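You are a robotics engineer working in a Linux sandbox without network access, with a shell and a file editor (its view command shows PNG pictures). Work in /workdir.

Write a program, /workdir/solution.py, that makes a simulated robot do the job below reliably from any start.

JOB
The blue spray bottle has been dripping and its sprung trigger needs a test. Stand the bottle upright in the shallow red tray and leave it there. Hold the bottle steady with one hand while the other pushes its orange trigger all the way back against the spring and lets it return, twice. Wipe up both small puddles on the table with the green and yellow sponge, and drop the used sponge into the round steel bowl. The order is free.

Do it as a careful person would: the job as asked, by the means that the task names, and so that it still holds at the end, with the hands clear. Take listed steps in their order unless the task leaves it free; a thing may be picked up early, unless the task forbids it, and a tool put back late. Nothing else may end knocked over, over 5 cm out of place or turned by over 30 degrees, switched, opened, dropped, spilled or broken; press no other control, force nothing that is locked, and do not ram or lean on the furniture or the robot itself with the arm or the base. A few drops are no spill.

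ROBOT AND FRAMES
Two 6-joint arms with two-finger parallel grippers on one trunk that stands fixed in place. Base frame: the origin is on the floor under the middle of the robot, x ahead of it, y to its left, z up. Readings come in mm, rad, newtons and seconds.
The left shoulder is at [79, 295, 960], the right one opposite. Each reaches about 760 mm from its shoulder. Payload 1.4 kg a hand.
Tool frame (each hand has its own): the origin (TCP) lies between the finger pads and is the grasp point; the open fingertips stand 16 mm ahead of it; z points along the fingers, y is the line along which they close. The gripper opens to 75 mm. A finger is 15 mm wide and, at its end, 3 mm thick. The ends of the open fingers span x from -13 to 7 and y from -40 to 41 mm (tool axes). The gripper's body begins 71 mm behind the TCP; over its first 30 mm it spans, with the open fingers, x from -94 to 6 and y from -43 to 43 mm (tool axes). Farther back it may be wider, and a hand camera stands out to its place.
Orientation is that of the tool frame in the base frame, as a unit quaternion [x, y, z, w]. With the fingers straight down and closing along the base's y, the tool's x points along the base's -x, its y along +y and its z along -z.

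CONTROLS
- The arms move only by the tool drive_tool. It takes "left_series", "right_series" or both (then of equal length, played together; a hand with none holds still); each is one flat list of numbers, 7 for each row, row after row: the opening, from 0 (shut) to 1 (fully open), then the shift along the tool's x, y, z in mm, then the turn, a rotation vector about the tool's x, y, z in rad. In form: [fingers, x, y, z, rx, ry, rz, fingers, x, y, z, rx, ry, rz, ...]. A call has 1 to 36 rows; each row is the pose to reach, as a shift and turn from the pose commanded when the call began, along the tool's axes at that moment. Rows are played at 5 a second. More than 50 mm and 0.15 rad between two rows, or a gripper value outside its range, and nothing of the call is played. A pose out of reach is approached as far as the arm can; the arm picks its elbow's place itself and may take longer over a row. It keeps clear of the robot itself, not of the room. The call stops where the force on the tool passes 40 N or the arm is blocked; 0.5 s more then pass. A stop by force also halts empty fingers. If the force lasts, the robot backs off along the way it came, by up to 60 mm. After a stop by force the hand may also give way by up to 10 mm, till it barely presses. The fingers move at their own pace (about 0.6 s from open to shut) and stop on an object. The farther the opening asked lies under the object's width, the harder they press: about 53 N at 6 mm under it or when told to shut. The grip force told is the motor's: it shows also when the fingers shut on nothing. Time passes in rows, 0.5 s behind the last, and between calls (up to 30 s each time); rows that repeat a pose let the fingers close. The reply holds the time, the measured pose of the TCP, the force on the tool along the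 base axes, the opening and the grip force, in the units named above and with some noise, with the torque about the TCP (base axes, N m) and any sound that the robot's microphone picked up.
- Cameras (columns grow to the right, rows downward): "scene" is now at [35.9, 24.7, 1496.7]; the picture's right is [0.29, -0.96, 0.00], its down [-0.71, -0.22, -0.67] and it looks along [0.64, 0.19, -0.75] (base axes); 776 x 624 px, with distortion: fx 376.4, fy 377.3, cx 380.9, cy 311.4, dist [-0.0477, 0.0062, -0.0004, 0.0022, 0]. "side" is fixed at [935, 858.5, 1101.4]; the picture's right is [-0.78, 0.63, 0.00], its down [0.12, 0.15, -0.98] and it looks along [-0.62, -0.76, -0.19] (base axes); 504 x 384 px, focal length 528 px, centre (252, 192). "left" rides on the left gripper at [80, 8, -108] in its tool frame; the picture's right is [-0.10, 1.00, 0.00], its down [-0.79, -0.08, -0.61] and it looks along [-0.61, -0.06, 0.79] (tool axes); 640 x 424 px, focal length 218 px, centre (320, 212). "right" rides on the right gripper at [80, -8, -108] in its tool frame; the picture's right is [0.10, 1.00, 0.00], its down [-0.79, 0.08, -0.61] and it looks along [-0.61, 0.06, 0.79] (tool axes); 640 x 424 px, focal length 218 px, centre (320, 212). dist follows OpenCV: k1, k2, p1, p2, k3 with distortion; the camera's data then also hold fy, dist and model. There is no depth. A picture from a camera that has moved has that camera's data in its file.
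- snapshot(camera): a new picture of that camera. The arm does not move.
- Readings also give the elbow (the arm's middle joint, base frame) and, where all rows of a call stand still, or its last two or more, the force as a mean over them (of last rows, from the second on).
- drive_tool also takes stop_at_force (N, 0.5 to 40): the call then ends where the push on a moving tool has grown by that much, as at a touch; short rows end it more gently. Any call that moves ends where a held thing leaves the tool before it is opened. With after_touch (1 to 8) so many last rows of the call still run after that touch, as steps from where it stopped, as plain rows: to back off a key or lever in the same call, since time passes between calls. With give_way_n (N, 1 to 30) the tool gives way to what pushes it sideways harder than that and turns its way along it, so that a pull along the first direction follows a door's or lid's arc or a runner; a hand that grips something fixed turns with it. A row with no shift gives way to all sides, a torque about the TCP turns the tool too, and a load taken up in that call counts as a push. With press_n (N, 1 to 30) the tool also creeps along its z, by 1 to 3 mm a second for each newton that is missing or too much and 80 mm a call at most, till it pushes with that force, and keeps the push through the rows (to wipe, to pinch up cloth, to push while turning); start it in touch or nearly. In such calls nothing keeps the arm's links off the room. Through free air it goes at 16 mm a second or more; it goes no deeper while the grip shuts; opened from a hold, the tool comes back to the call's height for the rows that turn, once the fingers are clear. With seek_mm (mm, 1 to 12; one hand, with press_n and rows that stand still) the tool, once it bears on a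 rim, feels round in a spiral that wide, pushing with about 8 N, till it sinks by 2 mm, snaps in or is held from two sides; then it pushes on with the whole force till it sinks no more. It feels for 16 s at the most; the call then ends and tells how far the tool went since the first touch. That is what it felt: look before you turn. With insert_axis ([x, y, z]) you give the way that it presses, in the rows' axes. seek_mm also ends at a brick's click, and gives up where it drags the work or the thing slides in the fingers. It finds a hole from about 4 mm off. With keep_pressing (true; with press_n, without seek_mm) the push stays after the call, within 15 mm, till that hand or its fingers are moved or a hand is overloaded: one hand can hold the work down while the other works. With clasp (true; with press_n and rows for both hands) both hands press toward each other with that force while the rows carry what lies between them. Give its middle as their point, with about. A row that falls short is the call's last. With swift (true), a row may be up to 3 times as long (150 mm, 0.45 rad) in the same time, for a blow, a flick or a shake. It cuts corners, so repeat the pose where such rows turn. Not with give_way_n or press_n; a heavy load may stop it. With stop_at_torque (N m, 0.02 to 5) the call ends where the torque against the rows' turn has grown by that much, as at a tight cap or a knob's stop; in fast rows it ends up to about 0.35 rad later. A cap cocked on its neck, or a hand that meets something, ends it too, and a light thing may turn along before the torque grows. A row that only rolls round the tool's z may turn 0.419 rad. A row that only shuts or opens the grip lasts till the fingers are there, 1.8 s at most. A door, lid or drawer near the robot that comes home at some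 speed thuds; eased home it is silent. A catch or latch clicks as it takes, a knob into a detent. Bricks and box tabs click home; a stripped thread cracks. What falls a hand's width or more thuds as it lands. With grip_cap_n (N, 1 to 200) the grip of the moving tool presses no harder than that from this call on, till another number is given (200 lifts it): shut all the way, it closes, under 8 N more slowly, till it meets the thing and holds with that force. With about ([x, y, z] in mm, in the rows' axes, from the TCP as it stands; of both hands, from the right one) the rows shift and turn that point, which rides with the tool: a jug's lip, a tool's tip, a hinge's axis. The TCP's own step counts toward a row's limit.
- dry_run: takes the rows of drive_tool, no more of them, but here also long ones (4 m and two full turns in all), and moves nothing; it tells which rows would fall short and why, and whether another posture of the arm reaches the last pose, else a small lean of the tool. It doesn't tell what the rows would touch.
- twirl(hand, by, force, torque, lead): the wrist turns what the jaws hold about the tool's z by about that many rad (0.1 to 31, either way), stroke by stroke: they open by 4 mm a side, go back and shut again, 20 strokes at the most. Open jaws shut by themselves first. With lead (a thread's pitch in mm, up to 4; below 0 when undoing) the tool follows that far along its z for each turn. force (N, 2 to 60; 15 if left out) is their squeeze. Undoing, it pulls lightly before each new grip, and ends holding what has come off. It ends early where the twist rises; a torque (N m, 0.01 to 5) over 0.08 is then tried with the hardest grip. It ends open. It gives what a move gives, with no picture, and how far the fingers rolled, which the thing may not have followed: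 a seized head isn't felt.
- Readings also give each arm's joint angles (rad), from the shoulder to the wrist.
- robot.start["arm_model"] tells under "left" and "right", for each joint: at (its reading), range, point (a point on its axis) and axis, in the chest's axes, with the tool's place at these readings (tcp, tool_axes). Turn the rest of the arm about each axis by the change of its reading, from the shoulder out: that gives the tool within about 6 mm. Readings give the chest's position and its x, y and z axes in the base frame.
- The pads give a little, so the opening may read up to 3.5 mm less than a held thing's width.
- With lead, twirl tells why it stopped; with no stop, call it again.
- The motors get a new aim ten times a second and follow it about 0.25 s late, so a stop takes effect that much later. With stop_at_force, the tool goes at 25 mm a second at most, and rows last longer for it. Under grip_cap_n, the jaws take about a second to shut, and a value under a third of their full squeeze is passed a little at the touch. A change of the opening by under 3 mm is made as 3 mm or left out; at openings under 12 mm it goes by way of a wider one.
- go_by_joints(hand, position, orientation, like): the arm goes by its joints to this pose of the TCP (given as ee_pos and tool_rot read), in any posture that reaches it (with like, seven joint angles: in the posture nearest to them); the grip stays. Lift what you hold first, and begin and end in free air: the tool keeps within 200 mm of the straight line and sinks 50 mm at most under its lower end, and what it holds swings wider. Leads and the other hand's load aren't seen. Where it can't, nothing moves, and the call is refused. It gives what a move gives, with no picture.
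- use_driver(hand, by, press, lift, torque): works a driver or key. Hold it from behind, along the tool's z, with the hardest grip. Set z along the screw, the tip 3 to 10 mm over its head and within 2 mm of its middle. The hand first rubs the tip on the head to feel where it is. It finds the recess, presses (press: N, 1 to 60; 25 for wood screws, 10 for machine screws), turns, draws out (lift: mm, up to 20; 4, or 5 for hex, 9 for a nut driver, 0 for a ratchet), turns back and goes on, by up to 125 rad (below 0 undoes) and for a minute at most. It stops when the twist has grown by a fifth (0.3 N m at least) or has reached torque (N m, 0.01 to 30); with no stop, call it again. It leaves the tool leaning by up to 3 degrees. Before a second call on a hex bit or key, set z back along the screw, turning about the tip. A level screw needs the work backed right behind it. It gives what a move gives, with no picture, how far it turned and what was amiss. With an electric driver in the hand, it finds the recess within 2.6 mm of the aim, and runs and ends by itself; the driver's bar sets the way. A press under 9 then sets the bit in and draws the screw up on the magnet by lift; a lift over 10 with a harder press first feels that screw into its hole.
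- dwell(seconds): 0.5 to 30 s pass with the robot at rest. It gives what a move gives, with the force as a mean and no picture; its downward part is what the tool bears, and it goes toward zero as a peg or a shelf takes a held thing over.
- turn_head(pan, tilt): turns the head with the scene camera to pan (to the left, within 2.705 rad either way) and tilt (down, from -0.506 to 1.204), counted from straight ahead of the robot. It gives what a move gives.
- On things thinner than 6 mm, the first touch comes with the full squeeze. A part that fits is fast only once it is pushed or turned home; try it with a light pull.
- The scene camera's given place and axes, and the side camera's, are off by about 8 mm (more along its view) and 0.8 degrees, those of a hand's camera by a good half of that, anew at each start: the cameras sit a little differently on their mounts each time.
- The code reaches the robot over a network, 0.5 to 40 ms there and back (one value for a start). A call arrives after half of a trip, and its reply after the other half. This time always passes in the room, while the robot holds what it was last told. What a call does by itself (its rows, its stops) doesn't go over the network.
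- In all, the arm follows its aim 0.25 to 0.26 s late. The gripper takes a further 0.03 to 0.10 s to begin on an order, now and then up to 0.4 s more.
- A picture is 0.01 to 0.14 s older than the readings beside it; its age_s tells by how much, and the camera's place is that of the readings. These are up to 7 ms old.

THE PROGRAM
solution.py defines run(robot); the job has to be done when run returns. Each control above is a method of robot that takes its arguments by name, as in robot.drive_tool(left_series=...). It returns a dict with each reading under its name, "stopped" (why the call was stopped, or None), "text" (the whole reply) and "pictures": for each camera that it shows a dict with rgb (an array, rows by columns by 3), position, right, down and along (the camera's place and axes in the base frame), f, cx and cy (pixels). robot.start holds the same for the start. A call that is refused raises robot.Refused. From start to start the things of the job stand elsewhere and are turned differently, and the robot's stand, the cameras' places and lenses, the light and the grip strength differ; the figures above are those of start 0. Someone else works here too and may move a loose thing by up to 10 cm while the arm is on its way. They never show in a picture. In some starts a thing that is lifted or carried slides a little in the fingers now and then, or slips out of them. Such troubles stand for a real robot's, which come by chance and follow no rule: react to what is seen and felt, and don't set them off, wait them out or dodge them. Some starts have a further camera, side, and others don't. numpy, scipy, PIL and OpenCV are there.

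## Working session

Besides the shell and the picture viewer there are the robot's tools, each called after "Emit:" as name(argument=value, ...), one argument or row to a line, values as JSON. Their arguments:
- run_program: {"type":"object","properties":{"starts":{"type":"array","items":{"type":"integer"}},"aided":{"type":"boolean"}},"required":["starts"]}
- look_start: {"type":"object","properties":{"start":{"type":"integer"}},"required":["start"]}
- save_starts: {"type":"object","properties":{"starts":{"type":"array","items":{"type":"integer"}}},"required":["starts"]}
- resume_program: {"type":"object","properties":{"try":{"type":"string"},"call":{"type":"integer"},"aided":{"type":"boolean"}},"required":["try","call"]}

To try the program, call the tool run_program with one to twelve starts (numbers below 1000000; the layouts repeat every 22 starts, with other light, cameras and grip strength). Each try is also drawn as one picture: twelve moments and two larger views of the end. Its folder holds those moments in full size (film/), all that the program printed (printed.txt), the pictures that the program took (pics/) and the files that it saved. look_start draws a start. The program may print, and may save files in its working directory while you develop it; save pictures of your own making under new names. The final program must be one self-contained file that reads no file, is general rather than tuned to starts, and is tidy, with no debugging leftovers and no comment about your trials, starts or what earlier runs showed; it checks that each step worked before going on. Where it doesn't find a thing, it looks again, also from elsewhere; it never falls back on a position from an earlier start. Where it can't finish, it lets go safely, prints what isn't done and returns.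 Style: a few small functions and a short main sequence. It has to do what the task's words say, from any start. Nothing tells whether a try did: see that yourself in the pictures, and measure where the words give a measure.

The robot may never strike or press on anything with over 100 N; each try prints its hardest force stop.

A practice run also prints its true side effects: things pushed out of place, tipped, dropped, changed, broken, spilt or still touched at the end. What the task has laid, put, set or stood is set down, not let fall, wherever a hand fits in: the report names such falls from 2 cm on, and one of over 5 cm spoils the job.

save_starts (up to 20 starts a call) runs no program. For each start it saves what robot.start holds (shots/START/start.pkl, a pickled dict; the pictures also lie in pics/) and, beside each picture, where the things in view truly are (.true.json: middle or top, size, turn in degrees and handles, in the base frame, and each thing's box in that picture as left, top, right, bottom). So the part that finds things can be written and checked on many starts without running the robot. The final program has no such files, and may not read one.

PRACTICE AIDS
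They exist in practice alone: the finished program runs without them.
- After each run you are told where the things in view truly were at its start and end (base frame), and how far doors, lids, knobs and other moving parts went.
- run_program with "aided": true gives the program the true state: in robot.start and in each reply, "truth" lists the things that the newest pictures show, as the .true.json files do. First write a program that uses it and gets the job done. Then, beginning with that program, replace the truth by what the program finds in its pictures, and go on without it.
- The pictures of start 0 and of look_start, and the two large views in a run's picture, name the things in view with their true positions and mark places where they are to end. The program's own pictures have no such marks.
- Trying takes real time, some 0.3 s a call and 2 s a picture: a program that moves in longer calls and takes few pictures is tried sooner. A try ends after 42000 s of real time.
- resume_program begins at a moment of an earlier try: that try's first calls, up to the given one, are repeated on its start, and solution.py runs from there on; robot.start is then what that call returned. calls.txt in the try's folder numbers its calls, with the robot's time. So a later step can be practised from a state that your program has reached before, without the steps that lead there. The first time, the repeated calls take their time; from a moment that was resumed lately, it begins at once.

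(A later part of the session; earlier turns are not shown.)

```bash
cd /workdir && cat src/b_vision.py
```

```text
# ---------------------------------------------------------------- pictures

def ramp(value, low, high):
    return np.clip((value - low) / (high - low), 0, 1)


def band(value, low, high, edge):
    return ramp(value, low - edge, low + edge) * ramp(value, high + edge, high - edge)


HUES = {"blue": (208, 255, 4, 0.4), "orange": (21, 40, 3, 0.6), "green": (75, 160, 10, 0.25),
        "yellow": (38, 75, 3, 0.42), "red": (-25, 10.5, 2, 0.27)}


def balanced(rgb):
    """The picture with its colour cast taken out: its pale parts get the room's usual, slightly warm tone."""
    logs = np.log(cv2.GaussianBlur(rgb, (0, 0), 1) + 0.01)
    pale = logs[(np.ptp(logs, axis=2) < 0.5) & (-2 < logs.mean(axis=2)) & (logs.max(axis=2) < -0.05)]
    cast = np.median(pale - pale.mean(axis=1, keepdims=True), axis=0) if len(pale) else 0
    return rgb * np.exp(np.float32([0.05, 0, -0.05]) - cast)


def colour_shares(rgb):
    """For each colour, how much of each pixel has it. At an edge that is half, however blurred."""
    hue, sat, value = cv2.split(cv2.cvtColor(cv2.GaussianBlur(rgb, (0, 0), 0.6), cv2.COLOR_RGB2HSV))
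    hue, light, near = (hue + 60) % 360 - 60, value / np.median(value), np.ones((5, 5), np.uint8)
    shares = {"pale": ramp(sat, 0.42, 0.28), "bright": ramp(light, 0.9, 1.5), "tinted": ramp(sat, 0.23, 0.31)}
    shares["dark"] = shares["pale"] * ramp(light, 0.75, 0.55)
    for name, (low, high, edge, least) in HUES.items():
        fits = band(hue, low, high, edge) * ramp(value, 0.05, 0.1)
        strength = fits * sat * value
        core = cv2.dilate(fits * ramp(sat, least - 0.06, least + 0.06), near)
        shares[name] = core * ramp(strength / (cv2.dilate(strength, near) + 1e-3), 0.2, 0.65) * ramp(sat / least, 0.35, 0.7)
    return shares


class View:
    """A picture with its camera, and for each colour how much each pixel speaks for it (-1 to 1)."""

    COLOURS = ("none", "blue", "label", "orange", "white", "green", "yellow", "red", "lining", "table")

    def __init__(self, picture, shift=0.0):
        self.rgb = balanced(picture["rgb"].astype(np.float32) / 255)
        self.place = np.add(picture["position"], shift)
        self.axes = np.column_stack([picture["right"], picture["down"], picture["along"]])
        self.focal = np.array([picture["f"], picture.get("fy", picture["f"])])
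        self.centre = np.array([picture["cx"], picture["cy"]])
        self.lens = np.array(picture.get("dist", np.zeros(5)), float)
        self.is_a = colour_shares(self.rgb)
        odds = {name: 2 * share - 1 for name, share in self.is_a.items()}
        odds.update(none=0 * odds["red"], lining=self.is_a["red"], white=self.is_a["pale"] - 1 + 0.3 * self.is_a["bright"],
                    label=1.2 * np.maximum(self.is_a["blue"], self.is_a["green"]) - 0.2, table=-self.is_a["tinted"])
        self.odds = np.dstack([odds[name] * (1 - self.is_a["dark"]) for name in self.COLOURS])

    def pixels(self, points):
        local = (points - self.place) @ self.axes
        x, y = np.clip(local[:, :2] / np.maximum(local[:, 2:], 1), -3, 3).T
        k1, k2, p1, p2, k3 = self.lens
        r2 = x * x + y * y
        scale = 1 + r2 * (k1 + r2 * (k2 + r2 * k3))
        bent = [x * scale + 2 * p1 * x * y + p2 * (r2 + 2 * x * x), y * scale + 2 * p2 * x * y + p1 * (r2 + 2 * y * y)]
        return np.column_stack(bent) * self.focal + self.centre

    def at_height(self, pixels, height):
        """Where the rays through these pixels are this high above the table."""
        plain = (np.array(pixels, float).reshape(-1, 1, 2) - self.centre) / self.focal
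        rays = np.insert(cv2.undistortPoints(plain, np.eye(3), self.lens)[:, 0], 2, 1, axis=1) @ self.axes.T
        return self.place + rays * (TABLE + height - self.place[2]) / rays[:, 2:]

    def patches(self, colour, height, least, most):
        """Where the patches of a colour lie if they are this high, for those of a fitting length."""
        _, _, stats, middles = cv2.connectedComponentsWithStats(np.uint8(self.is_a[colour] > 0.5))
        for (_, _, width, depth, area), middle in zip(stats[1:], middles[1:]):
            if area > 60:
                place = self.at_height(middle, height)[0]
                if least < max(width, depth) / self.focal[0] * (place - self.place) @ self.axes[:, 2] < most:
                    yield place

    def draw(self, shape, pose):
        """The rows, columns and colours of the pixels that the shape covers at the pose."""
        pixels = self.pixels(shape.points @ pose[1].T + pose[0])
        size = np.array(self.rgb.shape[1::-1])
        low = np.clip(pixels.min(axis=0), 0, size - 1).astype(int)
        drawn = np.zeros((np.clip(pixels.max(axis=0) + 2, low + 1, size).astype(int) - low)[::-1], np.uint8)
        corners = np.int32((pixels - low) * 16)
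        for i in np.argsort(-np.linalg.norm(shape.middles @ pose[1].T + pose[0] - self.place, axis=1)):
            cv2.fillConvexPoly(drawn, cv2.convexHull(corners[shape.spans[i]]), shape.colours[i], shift=4)
        rows, columns = np.nonzero(drawn)
        return rows + low[1], columns + low[0], drawn[rows, columns]

    def match(self, shape, pose):
        """The sum of what the pixels say for the shape at the pose, and their number."""
        odds = self.odds[self.draw(shape, pose)]
        return float(odds.sum()), len(odds)

    def ignore(self, shape, pose):
        """Let this shape say nothing about what lies behind it."""
        self.odds[self.draw(shape, pose)[:2]] = 0

    def fit(self, shape, guess, doubt, rounds=30):
        """The pose near the guess at which the shape matches best, and the mean match there.

        `doubt` tells how far the guess may be off: along x, y, z and about x, y, z.
        """
        def posed(change):
            return guess[0] + (change * doubt)[:3], rot((change * doubt)[3:]) @ guess[1]

        stiffness = 0.2 * np.sqrt(self.match(shape, guess)[1] + 1)
        pose = posed(climb(lambda c: self.match(shape, posed(c))[0] - stiffness * c @ c, 6, rounds))
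        total, count = self.match(shape, pose)
        return pose, total / max(count, 50)


def climb(merit, size, rounds):
    """The numbers with the highest merit, by a cloud of samples that starts round zero and closes in."""
    chance, mean, spread = np.random.default_rng(0), np.zeros(size), np.eye(size)
    for _ in range(rounds):
        samples = chance.multivariate_normal(mean, spread, 48, method="cholesky")
        best = samples[np.argsort([-merit(sample) for sample in samples])[:10]]
        spread = 0.5 * spread + 0.5 * (best - mean).T @ (best - mean) / len(best)
        mean = best.mean(axis=0)
    return mean


# ---------------------------------------------------------------- the things' shapes

class Shape:
    """Convex parts, each a colour and the points of its hull."""

    def __init__(self, parts, origin=0.0):
        ends = np.cumsum([len(points) for _, points in parts])
        self.points = np.vstack([points for _, points in parts]) - origin
        self.spans = [slice(start, end) for start, end in zip(np.r_[0, ends], ends)]
        self.middles = np.array([self.points[span].mean(axis=0) for span in self.spans])
        self.colours = [View.COLOURS.index(colour) for colour, _ in parts]


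def ovals(*rings):
    """Level ovals, each given by its height and its half axes."""
    return np.array([(a * cos(t), b * sin(t), z) for z, a, b in rings for t in np.arange(16) * pi / 8])


def slab(width, *outline):
    """An outline in x and z with a width along y."""
    return np.array([(x, y, z) for x, z in outline for y in (-width / 2, width / 2)])


def block(length, width, low, high, corner):
    """A block with rounded upright edges."""
    middles = np.array([(1, 1), (-1, 1), (-1, -1), (1, -1)]) * (length / 2 - corner, width / 2 - corner)
    return np.array([np.r_[middle, z] + corner * flat((i + t) * pi / 2)
                     for i, middle in enumerate(middles) for t in (0, 0.5, 1) for z in (low, high)])


BOTTLE = Shape([
    ("blue", ovals((0, 38, 24), (4, 40.5, 26), (10, 40.5, 26))), ("label", ovals((10, 40.5, 26), (72, 40.5, 26))),
    ("blue", ovals((72, 40.5, 26), (88, 39, 25), (108, 30, 20), (125, 19, 15))),
    ("blue", ovals((125, 19, 15), (138, 12.3, 12.3))), ("blue", ovals((138, 12.3, 12.3), (161, 12.3, 12.3))),
    ("orange", ovals((161, 15.8, 15.8), (181, 15.8, 15.8))), ("orange", ovals((181, 10.3, 10.3), (194, 10.3, 10.3))),
    ("white", slab(23, (-15, 193), (44, 201), (44, 224), (-15, 224))),
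    ("white", slab(23, (-39, 186), (-32, 183), (-15, 193), (-15, 224), (-27, 221))),
    ("orange", slab(16, (44, 207), (58, 207), (58, 223), (44, 223))),
    ("orange", slab(13, (34, 200), (39, 200), (46.5, 174), (41.5, 174))),
    ("orange", slab(13, (46.5, 174), (41.5, 174), (37, 156), (42, 156)))], origin=170 * UP)
SPONGE = Shape([("yellow", block(90, 60, -16, 8, 5)), ("green", block(90, 60, 8, 16, 5))])
TRAY = Shape([("table", block(153, 113, 0, 0, 15)), ("red", block(125, 85, 0, 22, 7)), ("lining", block(88, 62, 12, 12.5, 15))])
COLLAR = 170.0


def heading(pose):
    return atan2(pose[1][1, 0], pose[1][0, 0])


def standing(place, yaw, height=0.0):
    return np.array([place[0], place[1], TABLE + height]), rot(UP * yaw)


def within_reach(place):
    return 230 < place[0] < 700 and abs(place[1]) < 620


# ---------------------------------------------------------------- finding things in the head camera's picture

def find(view, shape, places, rests, good):
    """The pose of a shape that rests on the table, in one of the given ways, near one of the places, or None."""
    found = []
    for place, rest in itertools.product(filter(within_reach, places), rests):
        guesses = [chained(standing(place + shift, yaw), rest) for yaw in np.arange(24) * pi / 12
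                   for shift in (0, 15 * X, -15 * X, 15 * Y, -15 * Y)]
        guess = max(guesses, key=lambda pose: view.match(shape, pose)[0])
        found.append(view.fit(shape, guess, np.array([15, 15, 0, 0, 0, 0.3]), rounds=18))
    pose, quality = max(found, key=lambda pair: pair[1], default=(None, 0))
    return pose if quality > good else None


def find_bottle(view):
    return find(view, BOTTLE, view.patches("blue", 85, 40, 220), [(COLLAR * UP, np.eye(3))], 0.25)


def find_sponge(view):
    face_up = find(view, SPONGE, view.patches("green", 32, 40, 140), [(16 * UP, np.eye(3))], 0.55)
    rests = [(height * UP, rot(X * roll)) for height, roll in ((16, 0), (16, pi), (30, pi / 2))]
    return face_up or find(view, SPONGE, view.patches("yellow", 25, 40, 140), rests, 0.4)


def find_tray(view, known=None):
    """The tray's pose. A known one is kept unless the picture speaks against it."""
    found = find(view, TRAY, view.patches("red", 12, 40, 200), [(0 * UP, np.eye(3))], 0.13)
    if known is not None and view.match(TRAY, known)[0] > (0.6 * view.match(TRAY, found)[0] if found else 0):
        return known
    return found


CELL = 2.0
GRID = np.dstack(np.meshgrid(np.arange(220, 780, CELL), np.arange(-640, 640, CELL), indexing="ij"))
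MIDDLE = (np.abs(GRID[..., 0] - 480) < 100) & (np.abs(GRID[..., 1]) < 330)


def from_above(view, height=0.0):
    """The picture's log colours, laid on the grid at this height above the table."""
    pixels = view.pixels(np.insert(GRID, 2, TABLE + height, axis=2).reshape(-1, 3)).reshape(GRID.shape)
    laid = cv2.remap(view.rgb, pixels.astype(np.float32), None, cv2.INTER_LINEAR)
    return np.log(cv2.GaussianBlur(laid, (0, 0), 1.2) + 0.01)


def slopes(image):
    return cv2.Sobel(image, -1, 0, 1) / 8 + 1j * cv2.Sobel(image, -1, 1, 0) / 8


def rings(view, height, radius):
    """For each grid point, how well the edges in the picture follow a level circle round it."""
    slope = slopes(from_above(view, height).mean(axis=2))
    edges = slope ** 2 / (np.abs(slope) ** 2 + 0.015 ** 2)
    offsets = (np.arange(-48, 49)[:, None] + 1j * np.arange(-48, 49)) * CELL + 1e-6
    ring = ramp(np.abs(np.abs(offsets) - radius), 6, 3) * (offsets / np.abs(offsets)) ** 2
    return sum(cv2.filter2D(part(edges), -1, part(ring), borderType=cv2.BORDER_CONSTANT)
               for part in (np.real, np.imag)) / np.abs(ring).sum()


def find_bowl(view, near=None):
    """The middle of the bowl's foot, from the circles of its rim and of its floor, or None."""
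    score = np.minimum(rings(view, 62, 84), rings(view, 7, 73))
    if near is not None:
        score = (score + 0.08) * (np.linalg.norm(GRID - near[:2], axis=2) < 130)
    best = np.unravel_index(score.argmax(), score.shape)
    DBG['bowl'] = score.max(), np.where(np.linalg.norm(GRID - GRID[best], axis=2) > 25, score, 0).max()
    return np.r_[GRID[best], TABLE] if score[best] > 0.45 else None


def against_table(view):
    """On the grid: how much bluer and how much lighter than the table round it each point is."""
    laid = from_above(view)
    layers = np.dstack([laid[..., 2] - laid[..., 0], laid.mean(axis=2)])
    smooth = np.abs(slopes(layers[..., 1])) < 0.012
    table = np.median(layers[smooth & MIDDLE], axis=0)
    for leeway in ((0.1, 0.35), (0.04, 0.12), (0.025, 0.07), (0.02, 0.05)):
        plain = np.float32(smooth & (np.abs(layers - table) < leeway).all(axis=2))[..., None]
        table = cv2.GaussianBlur(layers * plain, (0, 0), 14) / (cv2.GaussianBlur(plain, (0, 0), 14)[..., None] + 1e-4)
    return cv2.split(cv2.GaussianBlur(layers - table, (0, 0), 1))


def table_map(view):
    """Masks on the grid: where the table is bare, and where it looks wet (a little bluer and darker)."""
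    tint, shade = against_table(view)
    wet = (tint - 0.5 * shade > 0.042) & (0.018 < tint) & (tint < 0.13) & (-0.17 < shade) & (shade < 0.02)
    bare = (np.abs(tint) < 0.03) & (np.abs(slopes(shade)) < 0.012)
    return bare & ~wet, wet


def wet_patches(view):
    """The middle, the area and the share of bare table round it, for each patch that looks wet."""
    bare, wet = table_map(view)
    count, labels = cv2.connectedComponents(cv2.morphologyEx(np.uint8(wet), cv2.MORPH_OPEN, np.ones((3, 3))))
    for patch in (labels == label for label in range(1, count)):
        away = cv2.distanceTransform(np.uint8(~patch), cv2.DIST_L2, 3) * CELL
        yield np.r_[GRID[patch].mean(axis=0), TABLE], patch.sum() * CELL ** 2, bare[(8 < away) & (away < 16)].mean()


def find_puddles(view):
    """The middles of the two patches most like a small puddle on bare table, or None."""
    rated = [(around - 0.5 * abs(np.log(area / 2600)), middle) for middle, area, around in wet_patches(view)
             if within_reach(middle)]
    best = [middle for rating, middle in sorted(rated, key=lambda pair: -pair[0])[:2] if rating > 0.7]
    return best if len(best) == 2 else None


def still_wet(view, puddles):
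    """The middles of what is left of the puddles."""
    return [middle for middle, area, around in wet_patches(view)
            if area > 100 and around > 0.5 and any(np.linalg.norm(middle - puddle) < 60 for puddle in puddles)]
DBG = {}


# ---------------------------------------------------------------- hand cameras

FINGER_EDGES = [((7, 39.7, 15), (7, 41.6, 0), Y), ((7, 41.6, 0), (7, 49.5, -25), Y),
                ((-6, 37.5, 14), (-22, 37.5, -10), -Y), ((7, 38, 16), (7, 39, 16), UP)]


def camera_offset(view, pose):
    """How far a hand's camera sits from its given place (tool axes), from the open fingers' outline."""
    edge = np.vstack([np.linspace(start, end, 8) for start, end, _ in FINGER_EDGES])
    outward = np.repeat([way for _, _, way in FINGER_EDGES], 8, axis=0)
    probes = np.array([(edge + gap * outward) * (1, side, 1) for gap in (1, 3, -1, -2) for side in (1, -1)])
    probes = probes.reshape(-1, 3) @ pose[1].T + pose[0]
    shade = np.log(cv2.GaussianBlur(view.rgb.mean(axis=2), (0, 0), 0.8) + 0.02)

    def contrast(change):
        pixels = view.pixels(probes - pose[1] @ change * 5).astype(np.float32)
        outside, inside = cv2.remap(shade, pixels[None], None, cv2.INTER_LINEAR).reshape(2, -1)
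        return np.tanh((outside - inside) / 0.7).sum() - 0.3 * change @ change

    return 5 * climb(contrast, 3, 30)
```

```bash
cd /workdir && cat src/c_job.py
```

```text
# ---------------------------------------------------------------- the robot as a whole

HEAD_POSES = [(0.0, 1.0), (0.35, 0.9), (-0.35, 0.9)]
BOTTLE_BALLS = np.array([[0, 0, -130, 45], [0, 0, -70, 45], [15, 0, -10, 38], [10, 0, 25, 55]], float)


class Rig:
    """Both arms and the head."""

    def __init__(self, robot):
        self.robot, readings = robot, dict(robot.start)
        self.arms = [Arm(robot, readings, hand) for hand in ("left", "right")]
        self.bottle = None

    def other(self, arm):
        return self.arms[arm is self.arms[0]]

    def look(self):
        return View(self.robot.snapshot(camera="scene")["pictures"]["scene"])

    def obstacles(self, arm):
        """Balls that cover the other arm and the bottle."""
        centres, radii = self.other(arm).balls(self.other(arm).joints(self.other(arm).pose))
        if self.bottle is None:
            return centres, radii
        return np.vstack([centres, BOTTLE_BALLS[:, :3] @ self.bottle[1].T + self.bottle[0]]), np.r_[radii, BOTTLE_BALLS[:, 3]]

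    def park(self):
        for arm in self.arms:
            if np.linalg.norm(arm.pose[0] - arm.home[0]) > 40:
                arm.travel(arm.home, self.obstacles(arm))

    def prepare(self):
        self.robot.turn_head(pan=HEAD_POSES[0][0], tilt=HEAD_POSES[0][1])
        self.bottle = find_bottle(self.look())
        for arm in self.arms:
            arm.lift(arm.home[0][2] - 10)
        self.park()
        for arm in self.arms:
            arm.camera_offset = camera_offset(arm.look(), arm.pose)

    def survey(self):
        """A picture of the table with the arms out of the way."""
        self.park()
        view = self.look()
        self.bottle = self.seek(find_bottle, view, "bottle")
        view.ignore(BOTTLE, self.bottle)
        return view

    def seek(self, finder, view, name):
        """Find a thing in the view; failing that, with the head turned or with the hands' cameras."""
        found = finder(view)
        for pan, tilt in HEAD_POSES[::-1] if found is None else []:
            self.robot.turn_head(pan=pan, tilt=tilt)
            found = finder(self.look()) if found is None else found
        for arm in self.arms:
            found = finder(arm.look()) if found is None else found
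        if found is None:
            raise Trouble(f"the {name} was not found")
        return found

    def reach(self, arm, shape, pose, goal, away, stops):
        """Bring the hand to its goal on a thing, coming from `away`.

        The hand's camera finds the thing anew at each stop. Returns its pose as the arm sees it.
        """
        waypoints = [chained(inverse(pose), (goal[0] + share * away, goal[1])) for share in stops]
        arm.travel((goal[0] + away, goal[1]), self.obstacles(arm))
        doubt = np.array([18, 18, 8, 0.05, 0.05, 0.08])
        for waypoint in waypoints:
            seen, quality = arm.look().fit(shape, pose, doubt)
            note("reach", arm.hand, seen[0] - pose[0], np.degrees(rotvec(seen[1] @ pose[1].T)), round(quality, 2))
            if quality < 0.25 or np.linalg.norm(seen[0] - pose[0]) > 45:
                raise Trouble("the thing is no longer where it was seen")
            pose, doubt = seen, np.array([6, 6, 5, 0.025, 0.025, 0.04])
            (arm.settle if waypoint is waypoints[0] else arm.creep)(chained(pose, waypoint))
        note("reached", chained(pose, waypoints[-1])[0] - arm.pose[0])
        if np.linalg.norm(chained(pose, waypoints[-1])[0] - arm.pose[0]) > 7:
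            raise Trouble("the hand did not get to its place")
        return pose


# ---------------------------------------------------------------- wiping

STROKES = np.array([(-8, -42, 0), (-8, 46, 0), (8, 46, 0), (8, -46, 0), (0, 0, 0)], float)
OVER_THE_BOWL = 90.0


def on_sponge(place, way):
    """The hand's pose on a sponge that lies at the place, with its length along `way`."""
    return standing(place, way, 25)[0], tool(way, 0.35)


def take_sponge(rig, arm, sponge):
    """Pick the sponge up. Returns how far the arm's idea of its place lies from the head camera's."""
    goal = max((on_sponge(sponge[0], heading(sponge) + way) for way in (0, pi)),
               key=lambda pose: arm.slack(pose, raised(pose, OVER_THE_BOWL)))
    felt = rig.reach(arm, SPONGE, sponge, goal, -90 * goal[1][:, 2], (0.45, 0))
    if not 8 < arm.grip(0, grip_cap_n=15) < 62:
        raise Trouble("the sponge was missed")
    arm.taken_at = arm.pose, OVER_THE_BOWL
    return (felt[0] - sponge[0]) * (X + Y)


def carry_sponge(arm, place, way):
    """Lift the sponge and bring it above the place. Returns the hand's pose with it on the table there."""
    start = arm.pose
    arm.settle((np.r_[start[0][:2], TABLE + 25 + OVER_THE_BOWL], start[1]), within=12)
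    arm.sweep(raised(on_sponge(place, way), OVER_THE_BOWL))
    return on_sponge(place, way)


def wiping_way(rig, arm, place, free):
    """The heading of the sponge that keeps its strokes on free table, clear of the bottle and within easy reach."""
    def trouble(way):
        along, across = np.abs((GRID - place[:2]) @ rot(UP * way)[:2, :2]).transpose(2, 0, 1)
        near = ramp(np.maximum(along - 53, across - 72), 30, 0)
        poses = [on_sponge(place + rot(UP * way) @ corner, way) for corner in STROKES]
        room = min(gap(arm.balls(arm.joints(raised(pose, OVER_THE_BOWL))), rig.obstacles(arm)) for pose in poses)
        slack = arm.slack(*poses, raised(poses[0], OVER_THE_BOWL))
        return (near * ~free).sum() / 100 + 40 * ramp(slack, 0.3, 0) + max(0, 40 - room)

    return min(arm.outward(place) + np.radians([0, 15, -15, 30, -30, 45, -45, 60, -60, 75, -75, 90, -90]), key=trouble)


def wipe(arm, place, way):
    """Press the sponge down beside the place and rub it across and back."""
    path = STROKES @ rot(UP * way).T
    down = carry_sponge(arm, place + path[0], way)
    arm.settle(raised(down, 15), within=5)
    arm.line(raised(down, -5), step=8)
    start, turn = arm.pose
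    points = np.vstack([np.linspace(a, b, int(np.linalg.norm(b - a) / 12) + 2)[1:] for a, b in zip(path, path[1:])])
    arm.play([(start, turn)] * 6 + [(start + point - path[0], turn) for point in points],
             press_n=4, insert_axis=(turn.T @ -UP).tolist())


def into_bowl(rig, arm, bowl, shift):
    """Lower the held sponge into the bowl, wherever that stands when the hand is above it."""
    for _ in range(3):
        down = carry_sponge(arm, bowl + shift, arm.outward(bowl))
        seen = find_bowl(rig.look(), near=bowl)
        note("bowl", bowl, seen, DBG['bowl'])
        if seen is None or np.linalg.norm(seen - bowl) < 28:
            break
        bowl = seen
    arm.settle(raised(down, 75), within=4)
    arm.settle(raised(down, 17), within=6, tries=2)


def sponge_in_bowl(view, bowl):
    return any(np.linalg.norm((place - bowl)[:2]) < 58 for colour in ("green", "yellow") for place in view.patches(colour, 36, 35, 140))


class Wiping:
    """Wipes the puddles and leaves the sponge in the bowl."""

    name = "wiping the puddles and putting the sponge in the bowl"

    def __init__(self):
        self.puddles, self.wiped = None, False

    def advance(self, rig):
        """Do what is missing. Returns True if the picture shows that nothing was."""
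        view = rig.survey()
        bowl = rig.seek(find_bowl, view, "bowl")
        if self.puddles is None:
            wet = self.puddles = rig.seek(find_puddles, view, "pair of puddles")
        else:
            wet = still_wet(view, self.puddles)
        note("wet", wet, "bowl", bowl)
        if not wet and sponge_in_bowl(view, bowl):
            return True
        sponge = rig.seek(find_sponge, view, "sponge")
        free = np.logical_or(*table_map(view)) | (np.linalg.norm(GRID - sponge[0][:2], axis=2) < 85)
        arm = rig.arms[0]
        shift = take_sponge(rig, arm, sponge)
        for _ in range(3):
            for place in wet:
                wipe(arm, place + shift, wiping_way(rig, arm, place, free))
            into_bowl(rig, arm, bowl, shift)
            wet = still_wet(rig.look(), self.puddles)
            note("left", wet)
            if not wet:
                break
        arm.release(90 * UP)
        return False


# ---------------------------------------------------------------- planning the bottle's way

HEAD_HOLDS = [(37 * UP, tool(way, lean)) for way in (0, pi) for lean in np.radians([0, 15, 30, 45, 60])]
PINCHES = [(np.array([13.5, -8 * side, -24.0]), tool(side * pi / 2, pi / 2)) for side in (1, -1)]
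CARRY_HEIGHT, TRAY_FLOOR, SAG = 42.0, 4.0, 5.0


def way_in(arm, stand, hold):
    """From where the hand best comes to a hold on the head (in the bottle's frame), and its slack there."""
    ways = -75 * hold[1][:, 2], 8 * UP - 95 * np.cross(hold[1][:, 1], UP)
    rated = [(arm.slack(chained(stand, (hold[0] + away, hold[1]))), away) for away in ways]
    return max(rated, key=lambda pair: min(pair[0], 0.2))


def way_to_pinch(pinch):
    """From where the hand comes to the trigger: from the side, and high enough for its camera to pass low things."""
    return 30 * UP - 90 * pinch[1][:, 2]


def strain(slack):
    """A cost for being near the joints' limits."""
    return np.inf if slack < 0.04 else 0.7 * ramp(slack, 0.3, 0.04) ** 2


def holding_cost(arm, stand, hold):
    pose = chained(stand, hold)
    slack = arm.slack(pose, raised(pose, CARRY_HEIGHT))
    return strain(min(slack, way_in(arm, stand, hold)[0] + 0.03) if slack > 0 else slack)


def best_pinch(rig, holder, stand, hold):
    """The cost of working the trigger while the bottle is held so, and the other hand's pinch for it."""
    arm, rated = rig.other(holder), []
    centres, radii = holder.balls(holder.joints(chained(stand, hold)))
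    for pinch in PINCHES:
        poses = [chained(stand, (pinch[0] + away, pinch[1])) for away in (0, way_to_pinch(pinch))]
        cost = strain(arm.slack(*poses) - 0.1)
        for pose in poses if cost < np.inf else []:
            balls = arm.balls(arm.joints(pose))
            cost += strain(gap((balls[0][4:], balls[1][4:]), (centres[4:], radii[4:])) / 150)
        rated.append((cost, pinch))
    return min(rated, key=lambda pair: pair[0])


def hiding_cost(arm, stand, hold, eye):
    """A cost for the arm coming between the head camera and the bottle's foot."""
    sight = np.linspace(stand[0] - COLLAR * UP, eye, 30)
    return 0.6 * ramp(gap(arm.balls(arm.joints(raised(chained(stand, hold), CARRY_HEIGHT))), (sight, 0)), 40, -10)


def free_spots(view, bottle):
    """Places on the bare table, within reach of the tray, where the bottle may stand for a while."""
    bare = cv2.morphologyEx(np.uint8(table_map(view)[0]), cv2.MORPH_CLOSE, np.ones((3, 3)))
    room = cv2.distanceTransform(np.pad(bare, 1), cv2.DIST_L2, 5)[1:-1, 1:-1] * CELL
    _, areas = cv2.connectedComponents(np.uint8(room > 8))
    good = (areas == np.bincount(areas[MIDDLE & (room > 8)]).argmax()) & (room > 68) & (np.abs(GRID[..., 1] + 100) < 280)
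    spots = [bottle[0][:2]]
    for spot in GRID[good][np.argsort(-room[good])]:
        if np.linalg.norm(np.subtract(spots, spot), axis=1).min() > 50:
            spots.append(spot)
    return spots


def next_carry(rig, view, tray, tested):
    """The first carry of the cheapest way to get the trigger tested and the bottle into the tray.

    Returns the arm, the bottle's pose as it will be gripped, the hold, and its pose after the carry.
    """
    askew = np.radians([0, 10, -10, 20, -20])
    starts = [standing(rig.bottle[0], heading(rig.bottle) + turn, COLLAR + height_of(rig.bottle, tray)) for turn in askew]
    ends = [standing(tray[0], heading(tray) + turn + way, COLLAR + TRAY_FLOOR) for way in (0, pi) for turn in askew[:3]]
    stands = starts + ends + [standing(spot, yaw, COLLAR) for spot in free_spots(view, rig.bottle)
                              for yaw in np.arange(18) * pi / 9]
    grips = list(itertools.product(rig.arms, HEAD_HOLDS))
    pick = np.array([[holding_cost(arm, stand, hold) for stand in stands] for arm, hold in grips])
    test, put = np.full(pick.shape, 0.0 if tested else np.inf), pick.copy()
    final = np.full(len(stands), np.inf)
    final[5:11] = np.tile(2 * np.abs(askew[:3]), 2)
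    put[:, :5] = np.inf
    for g, s in zip(*np.nonzero(np.isfinite(pick))):
        arm, hold = grips[g]
        if not tested:
            test[g, s] = best_pinch(rig, arm, stands[s], hold)[0]
        if 5 <= s < 11:
            put[g, s] += hiding_cost(arm, stands[s], hold, view.place)
    after_test, before_test = final, np.full(len(stands), np.inf)
    for _ in range(4):
        tested_first = put + after_test
        tested_later = put + np.minimum(test + after_test, before_test)
        rest = np.minimum(test + tested_first.min(axis=1)[:, None], tested_later.min(axis=1)[:, None])
        after_test = np.minimum(final, 1 + (pick + tested_first.min(axis=1)[:, None]).min(axis=0))
        before_test = 1 + (pick + rest).min(axis=0)
    total = (pick + rest)[:, :5] + 2 * np.abs(askew)
    g, s = np.unravel_index(total.argmin(), total.shape)
    if total[g, s] == np.inf:
        raise Trouble("the bottle or the tray is out of reach")
    at_once = not tested and test[g, s] + tested_first[g].min() <= tested_later[g].min()
    end = (tested_first if tested or at_once else tested_later)[g].argmin()
    when = "first" if at_once else "then" if not tested and test[g, end] + after_test[end] <= before_test[end] else None
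    note("plan", grips[g][0].hand, "hold", g % 10, "twist", s, "to", stands[end][0], round(np.degrees(heading(stands[end]))), "tray" if end < 11 else "spot", when, round(total[g, s], 2), len(stands))
    return *grips[g], starts[s], stands[end], end < 11, when


# ---------------------------------------------------------------- handling the bottle

def height_of(bottle, tray):
    """How high the floor is on which the bottle stands."""
    return TRAY_FLOOR * in_tray(bottle, tray)


def in_tray(bottle, tray):
    """Whether the bottle's whole foot lies within the tray's walls."""
    place, turn = chained(inverse(tray), bottle)
    foot = ovals((-COLLAR, 40.5, 26)) @ turn.T + place
    return bool((np.abs(foot[:, :2]) < (66, 46)).all())


def aim_at_tray(rig, arm, held, tray, yaw):
    """Bring the held bottle's foot over the middle of the tray, by the head camera.

    `held` is the bottle's pose in the hand, as far as known. Returns the hand's pose for setting it down.
    """
    for _ in range(6):
        view = rig.look()
        seen, quality = view.fit(BOTTLE, raised(chained(arm.pose, held), -SAG), np.array([15, 15, 2, 0.07, 0.07, 0.08]))
        view.ignore(BOTTLE, seen)
        now = find_tray(view, tray) or tray
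        note("aim", round(quality, 2), seen[0], now[0] - tray[0], np.degrees(rotvec(seen[1])))
        if quality < 0.15:
            raise Trouble("the bottle is not in the hand as it was taken")
        yaw, tray, held = yaw + wrap(heading(now) - heading(tray), pi), now, chained(inverse(arm.pose), raised(seen, SAG))
        miss = (seen[0] - COLLAR * seen[1][:, 2] - tray[0])[:2]
        goal = chained(standing(tray[0], yaw, COLLAR + TRAY_FLOOR), inverse(held))
        note("  foot", miss, goal[0] - arm.pose[0], np.degrees(rotvec(goal[1] @ arm.pose[1].T)))
        if np.linalg.norm(miss) < 5 and seen[1][2, 2] > cos(0.07):
            return goal
        if arm.slack(goal, raised(goal, CARRY_HEIGHT)) < -0.05:
            break
        arm.settle(raised(goal, CARRY_HEIGHT - TRAY_FLOOR), within=3, tries=3)
    if np.linalg.norm(miss) > 10:
        raise Trouble("the bottle did not get over the tray")
    return goal


def squeeze_trigger(rig, arm, bottle, pinch):
    """One stroke: a finger pushes the trigger back while the other lies behind the neck. True if it clicked home."""
    away = bottle[1] @ way_to_pinch(pinch)
    rig.reach(arm, BOTTLE, bottle, chained(bottle, pinch), away, (0.5, 0.28, 0))
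    for force in (40, 200):
        width = arm.grip(0, grip_cap_n=force)
        clicked = "click" in arm.readings["text"]
        note("pinch", width, arm.read("gripper_force"), clicked)
        if clicked:
            break
    arm.release(away)
    return clicked


class Bottling:
    """Tests the trigger and stands the bottle in the tray."""

    name = "testing the trigger and standing the bottle in the tray"

    def __init__(self):
        self.strokes, self.tray = 0, None

    def test(self, rig, holder, bottle, hold):
        arm, pinch = rig.other(holder), best_pinch(rig, holder, bottle, hold)[1]
        for _ in range(4):
            if self.strokes < 2:
                self.strokes += squeeze_trigger(rig, arm, bottle, pinch)
        arm.travel(arm.home, rig.obstacles(arm))

    def advance(self, rig):
        """Make the next carry. Returns True if the picture shows that none is needed."""
        view = rig.survey()
        tray = self.tray = rig.seek(lambda view: find_tray(view, self.tray), view, "tray")
        note("bottle", rig.bottle[0], round(np.degrees(heading(rig.bottle))), "tray", tray[0], round(np.degrees(heading(tray))))
        if self.strokes == 2 and in_tray(rig.bottle, tray):
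            return True
        arm, hold, start, end, to_tray, when = next_carry(rig, view, tray, self.strokes == 2)
        away = start[1] @ way_in(arm, start, hold)[1]
        rig.reach(arm, BOTTLE, raised(rig.bottle, height_of(rig.bottle, tray)), chained(start, hold), away, (0.5, 0))
        if not 19 < arm.grip(0, grip_cap_n=200) < 28:
            raise Trouble("the bottle's head was missed")
        arm.taken_at = arm.pose, CARRY_HEIGHT
        held = chained(inverse(arm.pose), start)
        if when == "first":
            self.test(rig, arm, start, hold)
        goal = chained(end, inverse(held))
        arm.lift(arm.pose[0][2] + CARRY_HEIGHT)
        note("lifted")
        arm.sweep(raised(goal, CARRY_HEIGHT))
        arm.settle(raised(goal, CARRY_HEIGHT), within=4, tries=3)
        if to_tray:
            goal = aim_at_tray(rig, arm, held, tray, heading(end))
        arm.set_down(goal)
        arm.taken_at, rig.bottle = (arm.pose, CARRY_HEIGHT), end
        if when == "then":
            self.test(rig, arm, end, hold)
        arm.release(end[1] @ way_in(arm, end, hold)[1])
        return False


# ---------------------------------------------------------------- the job

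def let_go(arm):
    """Put what the hand holds back where it was taken, and draw the hand back."""
    if arm.taken_at and arm.read("gripper_width") > 8:
        (pose, height), arm.taken_at = arm.taken_at, None
        if np.linalg.norm((arm.pose[0] - pose[0])[:2]) > 25:
            arm.lift(pose[0][2] + height)
            arm.sweep(raised(pose, height))
        arm.set_down(pose)
    if np.linalg.norm(arm.pose[0] - arm.home[0]) > 40:
        ways = -70 * arm.pose[1][:, 2], -90 * np.cross(arm.pose[1][:, 1], UP)
        arm.release(max(ways, key=lambda away: min(0.1, arm.slack((arm.pose[0] + away, arm.pose[1])))))


def attempt(rig, step, *arguments):
    """The step's result, or None if it ran into trouble."""
    try:
        return step(*arguments)
    except (Trouble, rig.robot.Refused) as trouble:
        print("trouble:", trouble)


def finish(rig, chore):
    """Keep at a chore until it is seen to be done, starting over after any trouble."""
    for _ in range(8):
        done = attempt(rig, chore.advance, rig)
        if done:
            return True
        for arm in sorted(rig.arms, key=lambda arm: arm.taken_at is not None) if done is None else []:
            attempt(rig, let_go, arm)
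    return False


def run(robot):
    rig = Rig(robot)
    attempt(rig, rig.prepare)
    left = [chore for chore in (Wiping(), Bottling()) if not finish(rig, chore)]
    for chore in left:
        if not finish(rig, chore):
            print("not done:", chore.name)
    attempt(rig, rig.park)
```

```bash
cd /workdir && cat dev.py; cat pr.sh pp.sh; ls runs | tail -20
```

```text
# ---- development wrapper
import pickle, time
np.set_printoptions(precision=1, suppress=True, linewidth=200)
LOG = []
SPY = []
LAST = {}
class Spy:
    def __init__(s, robot): s.robot = robot; s.start = robot.start; s.Refused = robot.Refused; s.tag = ''; s.n = 0; s.st = dict(robot.start); SPY.append(s)
    def __getattr__(s, k):
        def f(**kw):
            r = getattr(s.robot, k)(**kw); s.n += 1; s.st.update(r)
            if r.get('stopped'): print('  STOP', s.n, r['stopped'])
            for t in r.get('truth', []):
                if t['name'] in ('spray bottle', 'sponge', 'rinse bowl', 'red scrap tray') or 'bowl' in t['name']:
                    c = np.array(t['centre']); o = LAST.get(t['name']); LAST[t['name']] = c
                    near = min(np.linalg.norm(c - s.st[h + '_ee_pos']) for h in ('left', 'right'))
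                    held = any(s.st[h + '_gripper_force'] > 5 and s.st[h + '_gripper_width'] > 5 and np.linalg.norm(c - s.st[h + '_ee_pos']) < 130 for h in ('left', 'right'))
                    if o is not None and np.linalg.norm(c - o) > 8 and not held: print('  MOVED c%d t%.0f' % (s.n, s.st['time_s']), t['name'], o, c, 'tilt', t.get('tilt'), 'yaw', t.get('yaw'), 'hand at', round(near))
            if 'heard' in r.get('text', '') or 'thud' in r.get('text', ''): print('  SOUND', s.n, [l for l in r['text'].splitlines() if 'heard' in l or 'thud' in l])
            if k == 'snapshot':
                r2 = {a: b for a, b in r.items() if a != 'text'}
                LOG.append(dict(tag=s.tag + ' c%d' % s.n, cam=kw['camera'], r=r2, st={a: b for a, b in s.st.items() if a.startswith(('left', 'right'))}))
            return r
        return f
def tr(st, n):
    return next((t for t in st.get('truth', []) if n in t['name']), None)
def note(*a):
    s = SPY[0]; s.tag = str(a[0]); b = tr(s.st, 'spray bottle'); g = tr(s.st, 'trigger'); t = tr(s.st, 'red scrap')
    print('c%d p%d t%.0f' % (s.n, len(LOG), s.st['time_s']), *a, *(['| B', b['centre'], b['yaw'], 'tilt', b['tilt'], 'z', b['foot_top_z'][0]] if b and a[0] not in ('wet', 'bowl', 'left') else []), *(['tg', g['now']] if g and a[0] == 'pinch' else []), *(['T', t['centre'][:2]] if t and a[0] in ('aim', 'down') else []))
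def peek(*cams):
    for c in cams if PEEK else []: SPY[0].snapshot(camera=c)
if SKIP_WIPE: Wiping.advance = lambda s, rig: True
if SKIP_BOTTLE: Bottling.advance = lambda s, rig: True
_run = run
def run(robot):
    spy = Spy(robot); t0 = time.time()
    try: _run(spy)
    except Exception:
        import traceback; traceback.print_exc(); print(traceback.format_exc())
    for l in LOG:
        for p in l['r']['pictures'].values(): p['rgb'] = cv2.imencode('.png', p['rgb'])[1]
    pickle.dump(LOG, open('log.pkl', 'wb'))
    print('calls', spy.n, 'real', round(time.time() - t0))
    print('\n' * 3000)
#!/bin/bash
# print logs: pr.sh PREFIX [egrep pattern]
for d in $(ls -d /workdir/runs/$1* | sort -V); do echo "== $(basename $d)"; grep -v '^$' $d/printed.txt | grep -E "${2:-.}" | sed 's/\.0\([],]\)/\1/g; s/  */ /g' | cut -c1-${3:-200}; done
#!/bin/bash
# short log: pp.sh PREFIX pattern maxlines
for d in $(ls -d /workdir/runs/$1* | sort -V); do echo "== $(basename $d)"; grep -v '^$' $d/printed.txt | grep -E "${2:-plan|STOP|trouble|MOVED|thud|Error|not done|False}" | sed 's/\.0\([],]\)/\1/g; s/  */ /g; s/| B.*tg/tg/; s/| B.*//; s/\. / /g; s/\.\]/]/g' | uniq | head -${3:-10} | cut -c1-130; done
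013_start15
013_start4
013_start5
013_start6
013_start7
013_start8
013_start9
016_start10
016_start11
016_start13
016_start15
016_start16
016_start17
016_start18
016_start19
016_start20
016_start21
016_start4
016_start5
017_start4
```

```bash
cd /workdir && ./pp.sh 016_start4 . 60; ./pp.sh 017 . 40; grep -h "out of reach" -r runs/01[67]*/calls.txt | head; head -5 runs/016_start4/calls.txt | cut -c1-300; cat solution.py | tail -60
```

```text
== 016_start4
c7 p4 t6 wet [array([449.7, 101.4, 760 ]), array([552.1, 234 , 760 ])] bowl [438 496 760]
c9 p5 t10 reach left [ 3.7 -13.5 4.1] [-3.7 0.2 6.7] 0.7 
c13 p6 t13 reach left [-1.1 2.8 -1 ] [-0.6 -0.7 0.2] 0.61 
c23 p6 t21 reached [ 0.4 -0.7 1.4] 
c39 p7 t64 bowl [438 496 760] None (np.float64(0.44907214021845226), np.float64(0.4394753084445497))
c43 p8 t67 left []
c48 p9 t73 wet [] bowl [440 496 760]
c49 p10 t73 bottle [ 361.9 -260.5 930 ] -105 tray [422.2 -53.9 760 ] 63 
c49 p10 t73 plan right hold 7 twist 0 to [422.2 -53.9 934 ] -117 tray first 0.17 173 
c51 p11 t79 reach right [ 1.3 11.8 -2.7] [2 2.6 1.7] 0.75 
c53 p12 t81 reach right [ 0.8 -1.7 -1.7] [-1.2 0.6 0.1] 0.75 
c59 p12 t86 reached [-0.6 0.9 -1.6] 
c63 p13 t97 reach left [ 4.9 -2 7.2] [-7.6 4.6 0.5] 0.46 
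c69 p14 t101 reach left [-0.6 0.8 -0 ] [-0.5 -0.2 0.6] 0.46 
c95 p15 t121 reach left [-0.1 0.6 -0.2] [-0.2 -0 -0 ] 0.46 
c126 p15 t144 reached [ 89.3 -77.4 6.6] 
trouble: the hand did not get to its place
c131 p15 t149 down [-0.1 -0.2 -0.3] [-1.2 -0.7 -0.3] 
c137 p16 t161 bottle [ 362.4 -260.8 930 ] -105 tray [422.2 -53.9 760 ] 63 
c137 p16 t161 plan right hold 7 twist 0 to [422.2 -53.9 934 ] -117 tray first 0.14 173 
c139 p17 t166 reach right [ 1.2 13.6 -4 ] [1.6 2.7 1.3] 0.75 
c142 p18 t169 reach right [ 0.8 -3 -1.2] [-1 0.4 0.4] 0.75 
c152 p18 t176 reached [-0.2 0.3 1.2] 
c156 p19 t187 reach left [2.2 1 7.9] [-7.5 4.4 2.1] 0.46 
c162 p20 t192 reach left [ 0.7 -0.6 0.2] [-0.4 -0 -0.4] 0.46 
c190 p21 t212 reach left [ 0.3 0.3 -0.7] [-0.1 0 0.4] 0.47 
c221 p21 t236 reached [ 85.9 -85 14.7] 
trouble: the hand did not get to its place
c226 p21 t240 down [ 0 -0.2 -0.7] [-0.9 -0.8 -0.7] 
c232 p22 t252 bottle [ 360.8 -261.2 930 ] -106 tray [422.2 -53.9 760 ] 63 
c232 p22 t252 plan right hold 7 twist 0 to [422.2 -53.9 934 ] -117 tray first 0.13 191 
c234 p23 t257 reach right [ 1.1 13.3 -3 ] [1.9 2.7 1.2] 0.75 
c236 p24 t259 reach right [ 0.7 -3.1 -1.4] [-1.2 0.2 0.6] 0.76 
c242 p24 t264 reached [-0 -0.1 -0.8] 
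c246 p25 t275 reach left [ 3.4 -1.2 9.2] [-7.9 4.2 0.7] 0.46 
c252 p26 t280 reach left [-1.3 1.5 -1.1] [-0.4 -0.1 0.5] 0.47 
c278 p27 t299 reach left [ 0.1 0.5 -0.6] [-0.4 -0.3 0.5] 0.46 
c307 p27 t321 reached [ 80.8 -77.6 6.1] 
trouble: the hand did not get to its place
c312 p27 t325 down [ 0 -0.2 -0.3] [-0.5 -0.7 -0.3] 
c318 p28 t337 bottle [ 361.5 -261.3 930 ] -106 tray [422.2 -53.9 760 ] 63 
c318 p28 t337 plan right hold 7 twist 0 to [422.2 -53.9 934 ] -117 tray first 0.11 155 
c320 p29 t342 reach right [ 0.9 12.2 -3.2] [1.8 2.6 1.2] 0.74 
c323 p30 t345 reach right [ 0.9 -2.2 -1.4] [-1.1 0.7 0.3] 0.75 
c330 p30 t350 reached [ 1.5 -0.5 -0.7] 
c334 p31 t361 reach left [3.6 0.1 9.3] [-7.2 4.5 1.1] 0.46 
c340 p32 t366 reach left [ 0.1 -0 -0.1] [-0.3 -0 -0.3] 0.47 
c368 p33 t386 reach left [-1.2 1.8 -0.9] [-0.5 -0.1 0.3] 0.46 
c399 p33 t410 reached [ 81.8 -85.7 15 ] 
trouble: the hand did not get to its place
c404 p33 t414 down [-0.1 -0.3 -0.6] [ 0 -1 -0.6] 
c410 p34 t426 bottle [ 360.9 -261.2 930 ] -106 tray [422.2 -53.9 760 ] 63 
c410 p34 t426 plan right hold 7 twist 0 to [422.2 -53.9 934 ] -117 tray first 0.12 173 
c412 p35 t431 reach right [ 1.3 13 -3.2] [1.8 2.5 1.4] 0.74 
c417 p36 t435 reach right [ 1.4 -4.3 -0.7] [-1.1 0.5 -0 ] 0.75 
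c422 p36 t439 reached [-0.5 0.1 -1 ] 
c426 p37 t450 reach left [4.6 0.3 7.8] [-7.8 4.1 0.5] 0.46 
c432 p38 t454 reach left [-0.6 1.1 0.1] [-0.5 0.2 1.2] 0.47 
c460 p39 t475 reach left [-0.4 0.9 -0.4] [-0.3 -0.1 0.4] 0.46 
c491 p39 t498 reached [ 84.5 -84.8 16.6] 
== 017_start4
time_s: 97.7
left_ee_pos: [265.5, -196.5, 908.2]
left_tool_rot: [0.376, 0.695, 0.116, 0.602]
left_ft_force: [0, 7.2, 1.5]
left_wrist_torque: [0.07, 0.01, -0.01]
left_gripper_width: 75.0
left_gripper_force: 0.1
left_joint angles: [1.463, 0.756, 0, 1.595, -0.213, 2.662, -0.173]
left_elbow: [82.1, 100.2, 1152.1]
left hand out of reach, approached as far as the arm can: row 1 (row 1: the arm would meet the robot's body; short by 7.0 mm and 0
right_ee_pos: [367.1, -251.7, 963.8]
right_tool_rot: [-0.597, 0.76, 0.179, 0.186]
right_ft_force: [-0.7, -0.5, 0.9]
right_wrist_torque: [0.05, 0.05, 0.06]
right_gripper_width: 23.8
right_gripper_force: 59.0
right_joint angles: [0.01, 0.103, 0, 1.784, 1.168, 1.054, -1.299]
right_elbow: [107, -298.9, 1223]
left joints allow a turn about the tool's z of: [0.524, 0]
chest position: [-0.2, -0, 960]
chest axes: [[1, 0, 0], [0, 1, 0], [0, 0, 1]]
head pan, tilt: [-0.002, 1]
['stopped', 'text', 'time_s', 'left_ee_pos', 'left_tool_rot', 'left_ft_force', 'left_wrist_torque', 'left_gripper_width', 'left_gr
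{'stopped': None, 'text': "left hand would fall short: row 1, 2 (row 1: the arm would meet the robot's body; short by 10.0 mm and 
1 1.2 s turn_head
2 1.2 s snapshot
3 3.4 s drive_tool
4 6.3 s drive_tool
5 6.3 s snapshot

def table_map(view):
    """Masks on the grid: where the table is bare, and where it looks wet (a little bluer and darker)."""
    tint, shade = against_table(view)
    wet = (tint - 0.5 * shade > 0.042) & (0.018 < tint) & (tint < 0.13) & (-0.17 < shade) & (shade < 0.02)
    bare = (np.abs(tint) < 0.03) & (np.abs(slopes(shade)) < 0.012)
    return bare & ~wet, wet


def wet_patches(view):
    """The middle, the area and the share of bare table round it, for each patch that looks wet."""
    bare, wet = table_map(view)
    count, labels = cv2.connectedComponents(cv2.morphologyEx(np.uint8(wet), cv2.MORPH_OPEN, np.ones((3, 3))))
    for patch in (labels == label for label in range(1, count)):
        away = cv2.distanceTransform(np.uint8(~patch), cv2.DIST_L2, 3) * CELL
        yield np.r_[GRID[patch].mean(axis=0), TABLE], patch.sum() * CELL ** 2, bare[(8 < away) & (away < 16)].mean()


def find_puddles(view):
    """The middles of the two patches most like a small puddle on bare table, or None."""
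    rated = [(around - 0.5 * abs(np.log(area / 2600)), middle) for middle, area, around in wet_patches(view)
             if within_reach(middle)]
    best = [middle for rating, middle in sorted(rated, key=lambda pair: -pair[0])[:2] if rating > 0.7]
    return best if len(best) == 2 else None


def still_wet(view, puddles):
    """The middles of what is left of the puddles."""
    return [middle for middle, area, around in wet_patches(view)
            if area > 100 and around > 0.5 and any(np.linalg.norm(middle - puddle) < 60 for puddle in puddles)]
DBG = {}


# ---------------------------------------------------------------- hand cameras

FINGER_EDGES = [((7, 39.7, 15), (7, 41.6, 0), Y), ((7, 41.6, 0), (7, 49.5, -25), Y),
                ((-6, 37.5, 14), (-22, 37.5, -10), -Y), ((7, 38, 16), (7, 39, 16), UP)]


def camera_offset(view, pose):
    """How far a hand's camera sits from its given place (tool axes), from the open fingers' outline."""
    edge = np.vstack([np.linspace(start, end, 8) for start, end, _ in FINGER_EDGES])
    outward = np.repeat([way for _, _, way in FINGER_EDGES], 8, axis=0)
    probes = np.array([(edge + gap * outward) * (1, side, 1) for gap in (1, 3, -1, -2) for side in (1, -1)])
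    probes = probes.reshape(-1, 3) @ pose[1].T + pose[0]
    shade = np.log(cv2.GaussianBlur(view.rgb.mean(axis=2), (0, 0), 0.8) + 0.02)

    def contrast(change):
        pixels = view.pixels(probes - pose[1] @ change * 5).astype(np.float32)
        outside, inside = cv2.remap(shade, pixels[None], None, cv2.INTER_LINEAR).reshape(2, -1)
        return np.tanh((outside - inside) / 0.7).sum() - 0.3 * change @ change

    return 5 * climb(contrast, 3, 30)

def run(robot):
    np.set_printoptions(precision=2,suppress=True)
    r=dict(robot.start); r['arm_model']={'left':{'point':[np.array([79.,295,0])]},'right':{'point':[np.array([79.,-295,0])]}} if 'arm_model' not in r else r['arm_model']
    r=robot.drive_tool(left_series=[1,0,0,10,0,0,0,1,0,0,20,0,0,0])
    print(r['text']); print(list(r.keys()))
    print(robot.dry_run(left_series=[1,0,0,10,0,0,0,1,0,0,60,0,0,0]))
```

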